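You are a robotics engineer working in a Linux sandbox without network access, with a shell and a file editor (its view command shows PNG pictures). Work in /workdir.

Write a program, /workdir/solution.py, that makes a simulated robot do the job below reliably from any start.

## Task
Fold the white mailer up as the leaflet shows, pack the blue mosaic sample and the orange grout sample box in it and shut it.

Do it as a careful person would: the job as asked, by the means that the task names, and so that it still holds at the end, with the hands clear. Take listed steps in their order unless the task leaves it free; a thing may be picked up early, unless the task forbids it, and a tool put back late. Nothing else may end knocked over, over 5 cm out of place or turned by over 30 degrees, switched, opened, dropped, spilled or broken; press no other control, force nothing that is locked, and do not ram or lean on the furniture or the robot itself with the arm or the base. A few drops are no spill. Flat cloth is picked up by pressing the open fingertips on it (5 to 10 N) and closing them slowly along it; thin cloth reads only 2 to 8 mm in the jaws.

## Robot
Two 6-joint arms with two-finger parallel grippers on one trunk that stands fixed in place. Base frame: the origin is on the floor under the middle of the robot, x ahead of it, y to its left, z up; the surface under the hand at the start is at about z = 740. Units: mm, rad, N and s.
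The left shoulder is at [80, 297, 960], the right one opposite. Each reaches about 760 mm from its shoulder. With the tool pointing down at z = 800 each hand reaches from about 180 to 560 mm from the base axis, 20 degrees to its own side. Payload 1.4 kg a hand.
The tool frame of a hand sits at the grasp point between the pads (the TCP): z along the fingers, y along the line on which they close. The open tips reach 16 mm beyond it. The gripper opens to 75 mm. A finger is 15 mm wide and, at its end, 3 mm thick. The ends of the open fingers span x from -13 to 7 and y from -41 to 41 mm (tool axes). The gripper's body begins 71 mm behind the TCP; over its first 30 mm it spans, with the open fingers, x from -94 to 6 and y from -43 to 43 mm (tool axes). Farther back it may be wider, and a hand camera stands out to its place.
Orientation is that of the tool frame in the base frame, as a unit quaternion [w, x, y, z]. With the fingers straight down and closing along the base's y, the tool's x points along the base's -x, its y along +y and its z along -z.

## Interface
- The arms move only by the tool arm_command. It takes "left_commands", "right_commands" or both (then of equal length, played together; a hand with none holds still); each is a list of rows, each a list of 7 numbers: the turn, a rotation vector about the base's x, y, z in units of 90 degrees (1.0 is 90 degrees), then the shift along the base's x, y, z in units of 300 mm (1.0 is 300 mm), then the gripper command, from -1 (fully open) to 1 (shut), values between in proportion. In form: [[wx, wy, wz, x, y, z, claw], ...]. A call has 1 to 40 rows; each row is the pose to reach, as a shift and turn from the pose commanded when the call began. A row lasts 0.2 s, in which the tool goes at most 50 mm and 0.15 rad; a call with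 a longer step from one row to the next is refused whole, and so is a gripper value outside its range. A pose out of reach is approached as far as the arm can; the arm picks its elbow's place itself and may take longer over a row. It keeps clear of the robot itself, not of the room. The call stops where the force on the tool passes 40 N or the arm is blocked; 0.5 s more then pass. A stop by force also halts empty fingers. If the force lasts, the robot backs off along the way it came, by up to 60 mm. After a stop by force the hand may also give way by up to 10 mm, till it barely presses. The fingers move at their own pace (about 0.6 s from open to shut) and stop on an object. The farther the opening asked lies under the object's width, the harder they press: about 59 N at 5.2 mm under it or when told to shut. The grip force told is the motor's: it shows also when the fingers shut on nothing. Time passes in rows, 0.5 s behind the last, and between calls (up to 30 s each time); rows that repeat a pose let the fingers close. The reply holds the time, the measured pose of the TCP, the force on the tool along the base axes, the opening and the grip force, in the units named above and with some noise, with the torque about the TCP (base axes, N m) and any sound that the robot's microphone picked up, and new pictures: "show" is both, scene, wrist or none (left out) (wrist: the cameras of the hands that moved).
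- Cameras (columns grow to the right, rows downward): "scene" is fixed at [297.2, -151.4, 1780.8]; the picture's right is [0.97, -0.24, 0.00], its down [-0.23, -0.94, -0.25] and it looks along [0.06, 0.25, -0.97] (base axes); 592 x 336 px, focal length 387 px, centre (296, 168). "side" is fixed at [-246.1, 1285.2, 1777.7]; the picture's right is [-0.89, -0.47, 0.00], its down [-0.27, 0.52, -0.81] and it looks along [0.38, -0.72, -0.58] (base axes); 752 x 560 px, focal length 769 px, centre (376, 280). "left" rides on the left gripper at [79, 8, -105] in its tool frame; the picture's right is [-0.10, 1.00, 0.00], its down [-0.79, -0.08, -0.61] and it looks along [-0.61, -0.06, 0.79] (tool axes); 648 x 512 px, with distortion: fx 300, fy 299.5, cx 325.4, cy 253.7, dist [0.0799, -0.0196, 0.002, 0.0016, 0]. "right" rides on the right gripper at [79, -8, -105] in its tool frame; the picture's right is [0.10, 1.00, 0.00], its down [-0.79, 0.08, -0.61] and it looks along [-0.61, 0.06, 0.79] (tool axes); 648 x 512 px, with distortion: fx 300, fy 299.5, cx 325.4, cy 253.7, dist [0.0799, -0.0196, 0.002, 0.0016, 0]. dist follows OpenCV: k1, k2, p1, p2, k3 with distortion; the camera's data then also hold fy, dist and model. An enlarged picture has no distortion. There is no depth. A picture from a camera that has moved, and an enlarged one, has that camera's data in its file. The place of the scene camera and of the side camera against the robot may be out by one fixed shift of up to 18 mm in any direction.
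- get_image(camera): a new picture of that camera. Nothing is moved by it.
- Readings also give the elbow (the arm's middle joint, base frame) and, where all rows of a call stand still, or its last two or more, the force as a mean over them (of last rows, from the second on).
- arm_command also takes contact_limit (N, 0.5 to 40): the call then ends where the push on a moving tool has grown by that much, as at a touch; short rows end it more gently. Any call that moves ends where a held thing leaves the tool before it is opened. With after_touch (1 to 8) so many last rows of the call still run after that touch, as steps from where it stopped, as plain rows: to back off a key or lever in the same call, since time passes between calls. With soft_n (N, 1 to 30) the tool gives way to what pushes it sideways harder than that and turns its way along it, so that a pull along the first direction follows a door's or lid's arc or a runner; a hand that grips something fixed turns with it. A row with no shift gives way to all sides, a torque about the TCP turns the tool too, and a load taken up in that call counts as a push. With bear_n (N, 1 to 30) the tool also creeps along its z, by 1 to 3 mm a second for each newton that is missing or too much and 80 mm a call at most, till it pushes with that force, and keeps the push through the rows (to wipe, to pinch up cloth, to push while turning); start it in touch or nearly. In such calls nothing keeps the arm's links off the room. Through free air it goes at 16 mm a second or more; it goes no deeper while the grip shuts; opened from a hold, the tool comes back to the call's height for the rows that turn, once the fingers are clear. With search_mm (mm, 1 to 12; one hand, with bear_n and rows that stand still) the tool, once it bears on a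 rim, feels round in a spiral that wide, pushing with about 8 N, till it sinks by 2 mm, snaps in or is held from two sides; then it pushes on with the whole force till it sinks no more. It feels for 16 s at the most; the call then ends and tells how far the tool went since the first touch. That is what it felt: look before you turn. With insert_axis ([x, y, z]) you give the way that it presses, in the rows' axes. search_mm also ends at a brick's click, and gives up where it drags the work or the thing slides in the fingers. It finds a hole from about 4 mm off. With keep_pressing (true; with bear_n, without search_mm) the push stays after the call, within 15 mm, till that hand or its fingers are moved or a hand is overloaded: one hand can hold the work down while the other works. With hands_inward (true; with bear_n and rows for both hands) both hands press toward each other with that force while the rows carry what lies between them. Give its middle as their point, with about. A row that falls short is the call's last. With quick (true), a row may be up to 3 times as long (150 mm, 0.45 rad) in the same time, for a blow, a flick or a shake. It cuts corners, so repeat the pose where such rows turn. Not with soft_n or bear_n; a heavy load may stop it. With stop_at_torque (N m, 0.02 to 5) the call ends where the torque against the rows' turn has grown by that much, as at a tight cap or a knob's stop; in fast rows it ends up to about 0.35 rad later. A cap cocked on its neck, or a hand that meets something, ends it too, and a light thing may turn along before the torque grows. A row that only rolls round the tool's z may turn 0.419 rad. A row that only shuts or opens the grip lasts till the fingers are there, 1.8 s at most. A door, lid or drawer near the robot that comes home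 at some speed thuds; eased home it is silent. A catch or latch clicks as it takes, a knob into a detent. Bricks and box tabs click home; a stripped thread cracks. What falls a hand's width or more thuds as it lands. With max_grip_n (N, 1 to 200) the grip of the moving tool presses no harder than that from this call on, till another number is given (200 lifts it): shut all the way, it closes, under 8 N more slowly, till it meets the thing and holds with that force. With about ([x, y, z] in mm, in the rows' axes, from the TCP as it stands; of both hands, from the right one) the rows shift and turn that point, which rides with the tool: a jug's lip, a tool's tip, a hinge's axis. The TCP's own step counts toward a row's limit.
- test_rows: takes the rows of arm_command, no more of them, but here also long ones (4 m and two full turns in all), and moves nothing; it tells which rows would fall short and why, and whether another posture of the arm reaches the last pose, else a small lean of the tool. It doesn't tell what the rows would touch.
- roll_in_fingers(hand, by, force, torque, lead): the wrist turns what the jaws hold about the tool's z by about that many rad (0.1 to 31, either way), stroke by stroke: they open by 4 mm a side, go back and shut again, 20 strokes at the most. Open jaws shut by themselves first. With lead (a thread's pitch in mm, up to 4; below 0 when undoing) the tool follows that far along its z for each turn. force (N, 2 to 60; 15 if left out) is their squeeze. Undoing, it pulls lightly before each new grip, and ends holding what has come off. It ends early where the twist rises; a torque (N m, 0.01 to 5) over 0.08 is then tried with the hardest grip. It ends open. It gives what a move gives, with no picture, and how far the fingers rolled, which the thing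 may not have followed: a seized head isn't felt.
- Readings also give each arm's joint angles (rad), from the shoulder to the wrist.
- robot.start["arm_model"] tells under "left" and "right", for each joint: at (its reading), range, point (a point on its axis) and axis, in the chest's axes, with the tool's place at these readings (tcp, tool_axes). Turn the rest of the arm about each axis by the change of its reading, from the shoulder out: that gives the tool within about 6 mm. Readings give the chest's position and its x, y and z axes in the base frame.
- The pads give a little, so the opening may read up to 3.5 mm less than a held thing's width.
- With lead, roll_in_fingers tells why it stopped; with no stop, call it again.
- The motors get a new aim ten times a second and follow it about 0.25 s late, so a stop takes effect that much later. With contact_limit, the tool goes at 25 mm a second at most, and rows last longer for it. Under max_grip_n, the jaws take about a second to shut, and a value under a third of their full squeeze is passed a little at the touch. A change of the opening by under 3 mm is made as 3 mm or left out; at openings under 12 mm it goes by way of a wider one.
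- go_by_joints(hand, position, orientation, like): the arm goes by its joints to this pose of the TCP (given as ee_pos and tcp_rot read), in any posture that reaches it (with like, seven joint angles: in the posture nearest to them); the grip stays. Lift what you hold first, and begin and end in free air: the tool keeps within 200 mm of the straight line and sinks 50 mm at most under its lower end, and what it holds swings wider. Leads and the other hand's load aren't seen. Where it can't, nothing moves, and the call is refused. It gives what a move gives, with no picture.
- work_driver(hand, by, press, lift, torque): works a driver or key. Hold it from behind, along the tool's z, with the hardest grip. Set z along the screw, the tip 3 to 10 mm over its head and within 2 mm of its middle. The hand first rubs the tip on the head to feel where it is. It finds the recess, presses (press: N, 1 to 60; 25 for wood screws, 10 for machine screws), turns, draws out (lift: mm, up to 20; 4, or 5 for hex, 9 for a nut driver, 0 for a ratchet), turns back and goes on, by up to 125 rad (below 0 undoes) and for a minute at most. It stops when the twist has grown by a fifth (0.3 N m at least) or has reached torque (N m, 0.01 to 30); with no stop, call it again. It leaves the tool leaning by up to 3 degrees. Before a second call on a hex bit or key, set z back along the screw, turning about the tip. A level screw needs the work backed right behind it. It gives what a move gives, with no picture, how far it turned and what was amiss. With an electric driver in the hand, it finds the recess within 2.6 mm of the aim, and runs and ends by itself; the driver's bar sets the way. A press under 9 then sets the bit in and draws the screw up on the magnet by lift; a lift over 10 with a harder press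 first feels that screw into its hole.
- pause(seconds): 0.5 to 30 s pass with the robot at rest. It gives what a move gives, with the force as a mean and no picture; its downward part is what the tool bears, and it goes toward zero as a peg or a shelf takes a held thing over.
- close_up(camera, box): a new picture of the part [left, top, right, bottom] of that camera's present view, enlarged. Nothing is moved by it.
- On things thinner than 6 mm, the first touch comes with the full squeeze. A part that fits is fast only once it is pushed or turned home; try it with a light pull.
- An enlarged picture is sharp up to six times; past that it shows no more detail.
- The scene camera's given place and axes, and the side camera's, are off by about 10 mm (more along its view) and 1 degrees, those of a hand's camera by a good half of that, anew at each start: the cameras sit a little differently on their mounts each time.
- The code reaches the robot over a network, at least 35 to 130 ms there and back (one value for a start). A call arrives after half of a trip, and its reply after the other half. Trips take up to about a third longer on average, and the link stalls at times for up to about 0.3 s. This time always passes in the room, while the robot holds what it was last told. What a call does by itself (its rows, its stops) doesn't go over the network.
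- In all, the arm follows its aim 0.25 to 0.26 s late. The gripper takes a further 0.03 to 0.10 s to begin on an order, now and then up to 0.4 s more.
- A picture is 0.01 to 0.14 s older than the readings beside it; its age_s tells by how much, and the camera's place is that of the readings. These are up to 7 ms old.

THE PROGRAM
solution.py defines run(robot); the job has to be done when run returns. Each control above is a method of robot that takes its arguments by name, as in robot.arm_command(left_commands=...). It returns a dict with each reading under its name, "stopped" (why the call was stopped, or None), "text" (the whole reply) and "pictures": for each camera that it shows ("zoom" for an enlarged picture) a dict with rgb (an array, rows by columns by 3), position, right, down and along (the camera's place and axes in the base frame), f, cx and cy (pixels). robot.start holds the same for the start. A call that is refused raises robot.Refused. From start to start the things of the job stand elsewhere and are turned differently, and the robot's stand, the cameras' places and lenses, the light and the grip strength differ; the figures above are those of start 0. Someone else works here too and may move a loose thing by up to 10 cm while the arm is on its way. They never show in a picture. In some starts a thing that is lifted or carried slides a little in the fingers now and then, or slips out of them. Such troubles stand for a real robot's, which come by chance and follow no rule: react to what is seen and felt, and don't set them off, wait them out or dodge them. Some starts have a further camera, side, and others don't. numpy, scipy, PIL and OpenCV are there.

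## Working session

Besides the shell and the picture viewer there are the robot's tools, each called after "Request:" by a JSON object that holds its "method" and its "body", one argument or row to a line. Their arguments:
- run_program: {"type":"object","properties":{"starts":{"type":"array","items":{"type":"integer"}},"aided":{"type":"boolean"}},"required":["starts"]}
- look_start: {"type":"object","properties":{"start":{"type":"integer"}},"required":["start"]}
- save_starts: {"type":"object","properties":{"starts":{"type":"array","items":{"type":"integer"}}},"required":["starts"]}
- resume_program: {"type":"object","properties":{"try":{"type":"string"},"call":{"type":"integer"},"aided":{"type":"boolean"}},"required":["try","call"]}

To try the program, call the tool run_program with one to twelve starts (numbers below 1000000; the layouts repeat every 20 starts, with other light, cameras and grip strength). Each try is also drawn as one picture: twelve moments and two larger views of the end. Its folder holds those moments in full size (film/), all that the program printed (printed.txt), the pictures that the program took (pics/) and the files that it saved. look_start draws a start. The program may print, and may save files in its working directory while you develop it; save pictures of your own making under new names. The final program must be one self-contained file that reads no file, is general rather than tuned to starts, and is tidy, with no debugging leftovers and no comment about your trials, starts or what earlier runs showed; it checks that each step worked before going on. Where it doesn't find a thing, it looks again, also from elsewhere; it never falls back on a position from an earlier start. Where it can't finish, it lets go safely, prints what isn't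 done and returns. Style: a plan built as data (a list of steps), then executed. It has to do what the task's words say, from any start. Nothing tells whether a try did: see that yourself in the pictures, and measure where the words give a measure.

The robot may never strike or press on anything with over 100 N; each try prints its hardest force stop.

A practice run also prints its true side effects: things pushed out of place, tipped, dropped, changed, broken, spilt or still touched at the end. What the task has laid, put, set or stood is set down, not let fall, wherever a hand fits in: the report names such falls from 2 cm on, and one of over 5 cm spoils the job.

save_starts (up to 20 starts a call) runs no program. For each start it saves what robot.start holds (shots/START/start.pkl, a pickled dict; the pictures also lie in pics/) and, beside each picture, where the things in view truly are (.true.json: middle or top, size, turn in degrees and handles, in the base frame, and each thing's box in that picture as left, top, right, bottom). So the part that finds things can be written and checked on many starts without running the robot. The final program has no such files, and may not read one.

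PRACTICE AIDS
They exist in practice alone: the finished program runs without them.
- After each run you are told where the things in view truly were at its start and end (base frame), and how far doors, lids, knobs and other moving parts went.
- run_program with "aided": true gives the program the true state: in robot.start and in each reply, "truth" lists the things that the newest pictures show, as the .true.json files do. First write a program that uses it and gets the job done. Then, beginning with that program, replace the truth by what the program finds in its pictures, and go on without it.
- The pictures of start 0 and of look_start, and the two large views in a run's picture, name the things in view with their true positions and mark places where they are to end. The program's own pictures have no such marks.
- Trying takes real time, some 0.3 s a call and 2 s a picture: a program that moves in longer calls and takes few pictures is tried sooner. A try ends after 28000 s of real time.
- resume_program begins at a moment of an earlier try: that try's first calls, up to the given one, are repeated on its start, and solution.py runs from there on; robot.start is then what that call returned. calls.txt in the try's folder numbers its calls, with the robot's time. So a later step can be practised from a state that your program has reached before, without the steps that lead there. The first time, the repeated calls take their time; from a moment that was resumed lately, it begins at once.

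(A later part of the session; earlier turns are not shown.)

View /tmp/m.png

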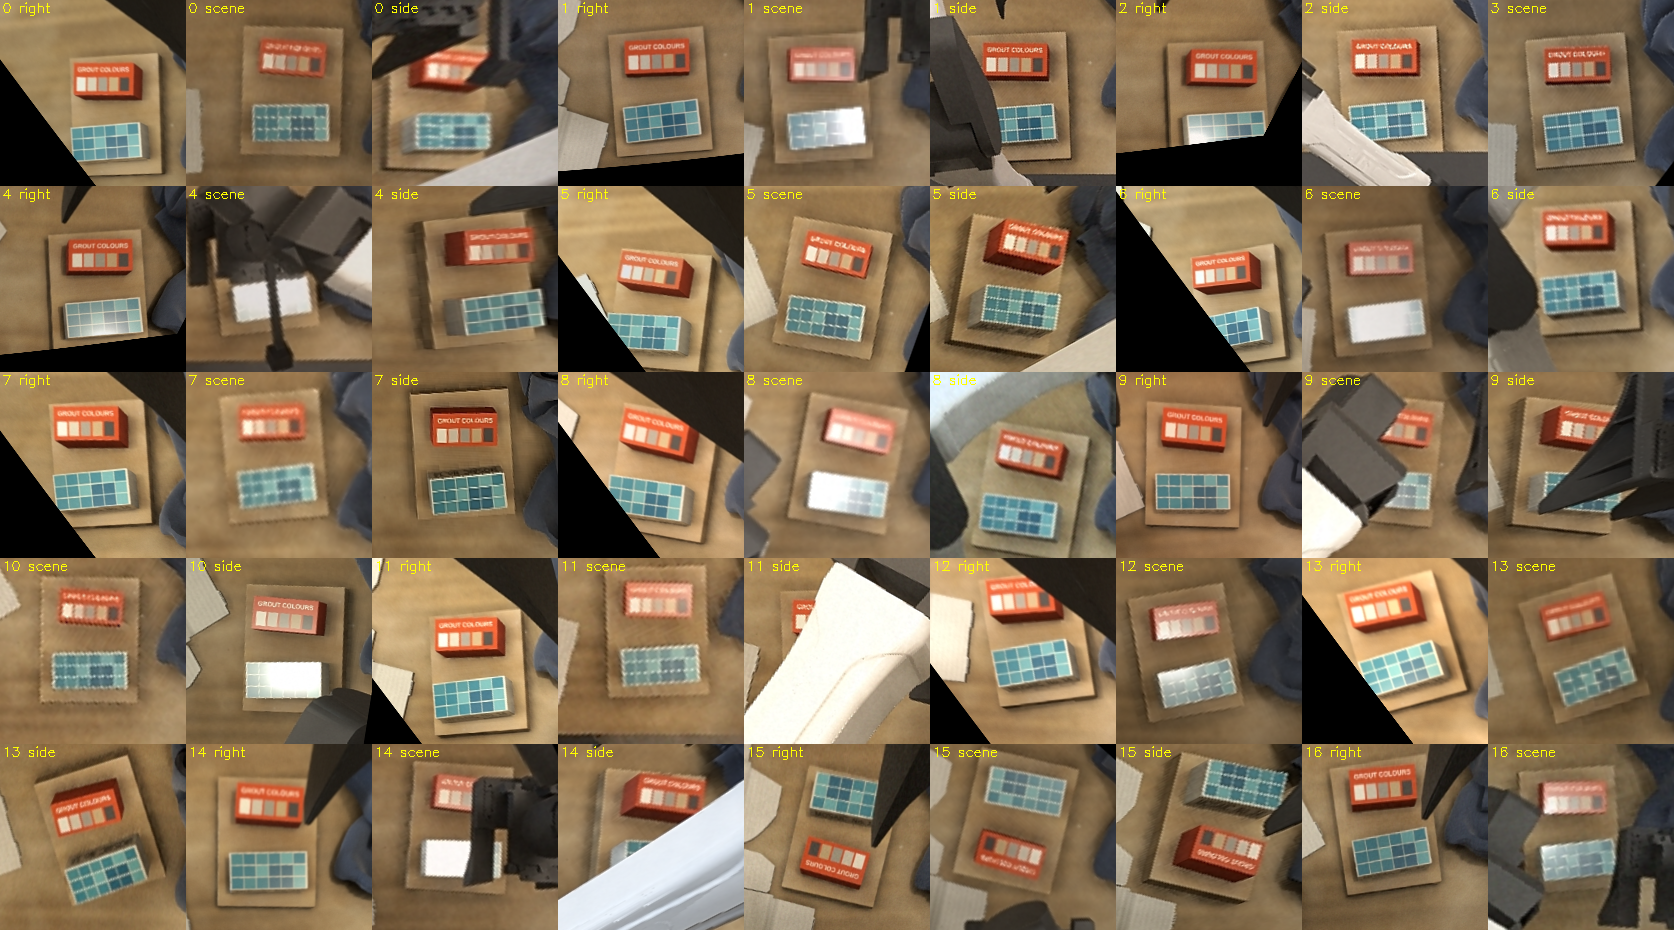

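```bash
cd /workdir/dev; ls; wc -l *.py
```

```text
bak
box.py
calib.py
close.py
core.py
dev2.py
dev3.py
dp.py
draw.py
dry2.py
dry3.py
ev.py
eyes.py
final.sh
folds.py
head.py
job.py
last.sh
mk2.sh
mk3.sh
mock.py
mont.py
o.sh
oc.sh
old
ortho.py
pl.py
plan.py
plan0.py
rig.py
see.py
sv.py
vis.py
wr.py
x1.py
x2.py
x3.py
   157 box.py
   134 calib.py
   294 close.py
   128 core.py
   105 dev2.py
    82 dev3.py
    30 dp.py
    22 draw.py
    48 dry2.py
    54 dry3.py
    45 ev.py
   190 eyes.py
   429 folds.py
     1 head.py
   182 job.py
    26 mock.py
    12 mont.py
    14 ortho.py
    24 pl.py
    99 plan.py
    26 plan0.py
   227 rig.py
   323 see.py
    18 sv.py
    28 vis.py
     8 wr.py
     2 x1.py
    20 x2.py
    18 x3.py
  2746 total
```

```bash
cd /workdir/dev; cat mk3.sh final.sh; cat dev3.py; cat pl.py; cat sv.py
```

```text
#!/bin/bash
# mk3.sh 'extra python line' [state.pkl]
cd /workdir/dev; cat core.py vis.py rig.py calib.py box.py see.py job.py eyes.py folds.py close.py plan.py dev3.py > /workdir/solution.py; echo "$1" >> /workdir/solution.py
if [ -n "$2" ]; then python3 -c "
import sys,base64,zlib,pickle
b=open('$2','rb').read(); print('resume at call',pickle.loads(b)['n'],file=sys.stderr); print('STATE=%r'%base64.b64encode(zlib.compress(b)))" >> /workdir/solution.py; fi
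python3 -m py_compile /workdir/solution.py
#!/bin/bash
cd /workdir/dev; cat head.py core.py vis.py rig.py calib.py box.py see.py job.py eyes.py folds.py close.py plan.py | grep -v '#dev$' > /workdir/solution.py; python3 -m py_compile /workdir/solution.py


import pickle, base64, zlib, builtins, traceback, time
np.set_printoptions(precision=1,suppress=True,linewidth=190)
def print(*a,**k):
    with open('out.txt','a') as f: builtins.print(*a,file=f)
KEYS={'front wall':'front','back wall':'back','lid':'lid','tuck flap':'flap','lid flap':'flap','flap':'flap'}
for _s in('left','right'): KEYS.update({_s+' front ear':_s+' front ear',_s+' back ear':_s+' back ear',_s+' outer wall':_s+' outer',_s+' wall top':_s+' top',_s+' inner wall':_s+' inner',_s+' lid wing':_s+' wing'})
def abbr(k): return ''.join(w[0] for w in k.split()).upper()+('l' if k=='flap' else '')
def jpg(pic): return {**pic,'rgb':cv2.imencode('.png',pic['rgb'])[1]}
class Dev(Bench):
    n=0; verbose=False; bias=None; k=0
    def call(s,name,**a):
        r=Rig.call(s,name,**a); s.n+=1; s.now=r.get('t') or getattr(s,'now',0)
        if name in('arm_command','pause'):
            s.T={}
            odd=[l[:150] for l in r['text'].split('\n') if l and not l.startswith(('left_','right_','t:','chest','left joints','right joints','stops so far'))]
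            if odd: print('TEXT',s.n,odd)
        s.T={**getattr(s,'T',{}),**{t['name']:t for t in r.get('truth',[])}}
        return r
    def choose(s,side,*a,**k):
        o=Bench.choose(s,side,*a,**k); print('   choose',side,'%.0f'%s.chosen[0],s.chosen[1:]); return o
    def note(s,tag,side):
        x=s.hands[side]; p,R=x.pose(); B=rz(s.mailer.place[2])
        print(s.n,'  ',tag,side[0],'tip',B.T@(p-s.mailer.at(0,0,0)),'err',B.T@(p-x.goal[0]),'rot',np.degrees(B.T@rotvec(R@x.goal[1].T)),'F',B.T@x.felt(),'gap',x.gap,'grip',x.grip)
    def peek(s,tag,side):
        if s.verbose: s.note(tag,side); s.truth('',['scene'])
    def true(s):
        T=getattr(s,'T',{}); ang={KEYS.get(n[13:],n):t['now'] for n,t in T.items() if 'now' in t and n[13:] in KEYS}; m=T.get('white mailer')
        if not m: return None,ang
        place=vec(*m['centre'][:2],m['yaw']+90)
        if s.bias is None and s.corrections: s.bias=s.mailer.place-place; s.pivot=place[:2].copy(); print('BIAS',s.bias)
        if s.bias is None: return place,ang
        return vec(*s.toframe(vec(*place[:2],0))[:2],place[2]+s.bias[2]),ang
    def toframe(s,p):
        o=vec(*s.pivot,0); return o+vec(*s.bias[:2],0)+rz(s.bias[2])@(vec(*p)-o)
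    def truth(s,tag='',cams=None):
        if 'MOCK' in globals() or 'truth' not in s.reply and 'truth' not in s.robot.start: return
        s.fixed_view('scene',s.mailer.at(30,0,70),430); place,ang=s.true(); m=s.T.get('white mailer')
        was=getattr(s,'was',{}); print(s.n,'   T',tag,'' if place is None else (place-s.mailer.place,m['tilt']),' '.join('%s=%.1f'%(abbr(k),v) for k,v in sorted(ang.items()) if abs(v-was.get(k,0))>1.5)); s.was={**was,**ang}
    def looked(s,views,prior,moved,expect,fit):
        place,ang=s.true(); m=mailer_of(fit.state); was=getattr(s,'was',{})
        print(s.n,'t=%.0f look'%s.now,len(views),'%d/%d'%(fit.found.sum(),fit.sought.sum()),m.place,'err',None if place is None else m.place-place,'dbt %.1f'%fit.doubt[:2].max(),
              ' '.join('%s=%.0f(%s)'%(abbr(k),m.angles[k],'%.0f'%ang[k] if k in ang else '?')+('~%.0f'%fit.doubt[slot(k)] if k in expect else '') for k in NAMES[1:] if k in expect or abs(m.angles[k]-ang.get(k,m.angles[k]))>3.5 or abs(m.angles[k]-prior[slot(k)])>5))
        s.was={**was,**ang}; s.dump('look',views,prior=prior,moved=moved,expect=dict(expect),state=fit.state,true=(place,ang))
    def dump(s,tag,views,**d):
        pickle.dump(dict(views=[(jpg(v.pic),v.eye,v.axes,np.column_stack([v.centres+v.eye,v.radii]),v.doubt) for v in views],mailer=state_of(s.mailer),**d),open('%s_%03d.pkl'%(tag,s.n),'wb'))
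    def spotted(s,name,views,prior,fit):
        t=s.T.get(name); e=None
        if t and s.bias is not None: p=s.toframe(t['centre']); e=vec(*(fit.state[:2]-p[:2]),(fit.state[2]-t['yaw']-s.bias[2]+90)%180-90,fit.state[3]-p[2]+SAMPLES[name].size[2]/2)
        print(s.n,'   spot',name[:4],'%d/%d'%(fit.found.sum(),fit.sought.sum()),fit.state,'err',e,t and t['tilt']); s.dump('spot',views,name=name,prior=prior,state=fit.state,err=e)
    def shot(s,side,shot,check):
        if not shot: print(s.n,'no shot',side)
    def save(s):
        d={k:v for k,v in s.__dict__.items() if k not in('robot','reply','hands','T','mailer','cameras')}; blank=lambda p:{**p,'rgb':p['rgb'].shape}
        d['hands']={h:{**x.__dict__,'pic':blank(x.pic)} for h,x in s.hands.items()}; d['mailer']=state_of(s.mailer); d['cameras']={k:blank(v) for k,v in s.cameras.items()}
        pickle.dump(d,open('state_%02d.pkl'%s.k,'wb'))
def restore(robot,d):
    g=Dev.__new__(Dev); g.__dict__.update(d); g.robot=robot; g.reply=robot.start; g.mailer=mailer_of(d['mailer']); full=lambda p:{**p,'rgb':np.zeros(p['rgb'],np.uint8)}
    g.cameras={k:full(v) for k,v in d['cameras'].items()}; g.hands={}
    for h,v in d['hands'].items():
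        x=Hand.__new__(Hand); x.__dict__.update(v); x.pic=full(x.pic); g.hands[h]=x
    return g
UNTIL=99; VERBOSE=()
def run(robot):
    if 'STATE' in globals():
        g=restore(robot,pickle.loads(zlib.decompress(base64.b64decode(STATE))))
        if 'MOCK' not in globals():
            was={h:x.q for h,x in g.hands.items()}; g.wait(0.5)
            off=max(np.abs(x.q-was[h]).max() for h,x in g.hands.items()); print('resume off %.3f'%off); assert off<0.04
    else: g=Dev(robot)
    try:
        while g.k<min(len(PLAN),UNTIL):
            g.save(); print('STEP',g.k,PLAN[g.k].text,'call',g.n); g.verbose=g.k in VERBOSE
            if not perform(g,PLAN[g.k]): print('FAILED',g.k); break
            if g.k==0 and 'MOCK' not in globals(): print('misfit',*['%.2f'%x.misfit for x in g.hands.values()],{k:(v[0],np.degrees(rotvec(v[1]))) for k,v in g.corrections.items()},'leaflet %.0f'%g.leaflet)
            g.k+=1
        g.save()
        if g.k<UNTIL:
            for side in sorted(SHOULDER,key=lambda side: not g.hands[side].is_free()): g.withdraw(side)
            g.truth('end'); print('END',g.k,'t=%.0f'%g.now,'cpu %.0f'%time.process_time())
    except Exception as e: print(traceback.format_exc()[-700:])
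# offline planning on the current code: exec(open('pl.py').read())
exec(''.join(open('/workdir/dev/'+f).read() for f in('core.py','vis.py','rig.py','calib.py','box.py','see.py','job.py','folds.py','close.py','draw.py')))
import pickle
np.set_printoptions(precision=1,suppress=True,linewidth=200)
class _F: start=pickle.load(open('/workdir/shots/3/start.pkl','rb'))
g=Bench(_F); g.leaflet=640
def bal(side,tip,R,jaws):
    q=g.hands[side].posture(tip,R); return g.balls(side,q,jaws) if slack(q)>=0 else None
def worst(side,poses,touch=(),other=None,floor=-1e9):
    w=(1e9,'')
    for p in poses:
        w=min(w,g.margin(side,*p,touch,other))
        if w[0]<floor: break
    return round(float(w[0]),1),w[1]
def pic(m,arms,az=150,el=28,text='',**k):
    return draw(m,{s:(g.hands[s].posture(t,R),j) for s,(t,R,j) in arms.items()},az,el,text=text,**k)
sh=lambda n:n.replace('left ','l ').replace('right ','r ')[:10]
def best(side,opts,poses,touch,other=None):
    b=(-999,'',None)
    for o in opts:
        r=worst(side,poses(*o),touch,other,b[0])
        if r[0]>b[0]: b=(*r,o)
    return b
E4=lambda e,sides=('left','right'):{a+' '+b+' ear':e for a in sides for b in('front','back')}
# sv.py files... : overlay of saved look/spot pickles -> /tmp/m.png
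exec(open('/workdir/dev/pl.py').read())
import sys
def load(f):
    d=pickle.load(open(f,'rb')); d['V']=[View({**p,'rgb':cv2.imdecode(p['rgb'],1)},e,a,b,w) for p,e,a,b,w in d['views']]; return d
def overlay(v,shape,state,size=400):
    local,owner,n=shape.rims(v,state); uv=v.pixels(shape.places(state[None],local,owner)[0])
    c=(uv.min(0)+uv.max(0))/2 if len(uv) else v.size/2; r=max(60,np.ptp(uv,axis=0).max()*0.7) if len(uv) else 200; k=size/2/r
    im=cv2.warpAffine(v.pic['rgb'],np.array([[k,0,size/2-k*(c[0]-.5)],[0,k,size/2-k*(c[1]-.5)]]),(size,size),flags=cv2.INTER_CUBIC)
    for p in (uv-c)*k+size/2: cv2.circle(im,(int(p[0]),int(p[1])),1,(255,0,255),-1)
    return im
if __name__=='__main__' and len(sys.argv)>1:
    ims=[]
    for f in sys.argv[1:]:
        d=load(f); sh=SAMPLES[d['name']] if 'name' in d else BLANK
        if 'name' in d: sh.screen=mailer_of(d['mailer'])
        ims+=[overlay(v,sh,d['state']) for v in d['V']]
    ims+=[ims[0]*0]*(-len(ims)%3); cv2.imwrite('/tmp/m.png',np.vstack([np.hstack(ims[i:i+3]) for i in range(0,len(ims),3)])[...,::-1])
```

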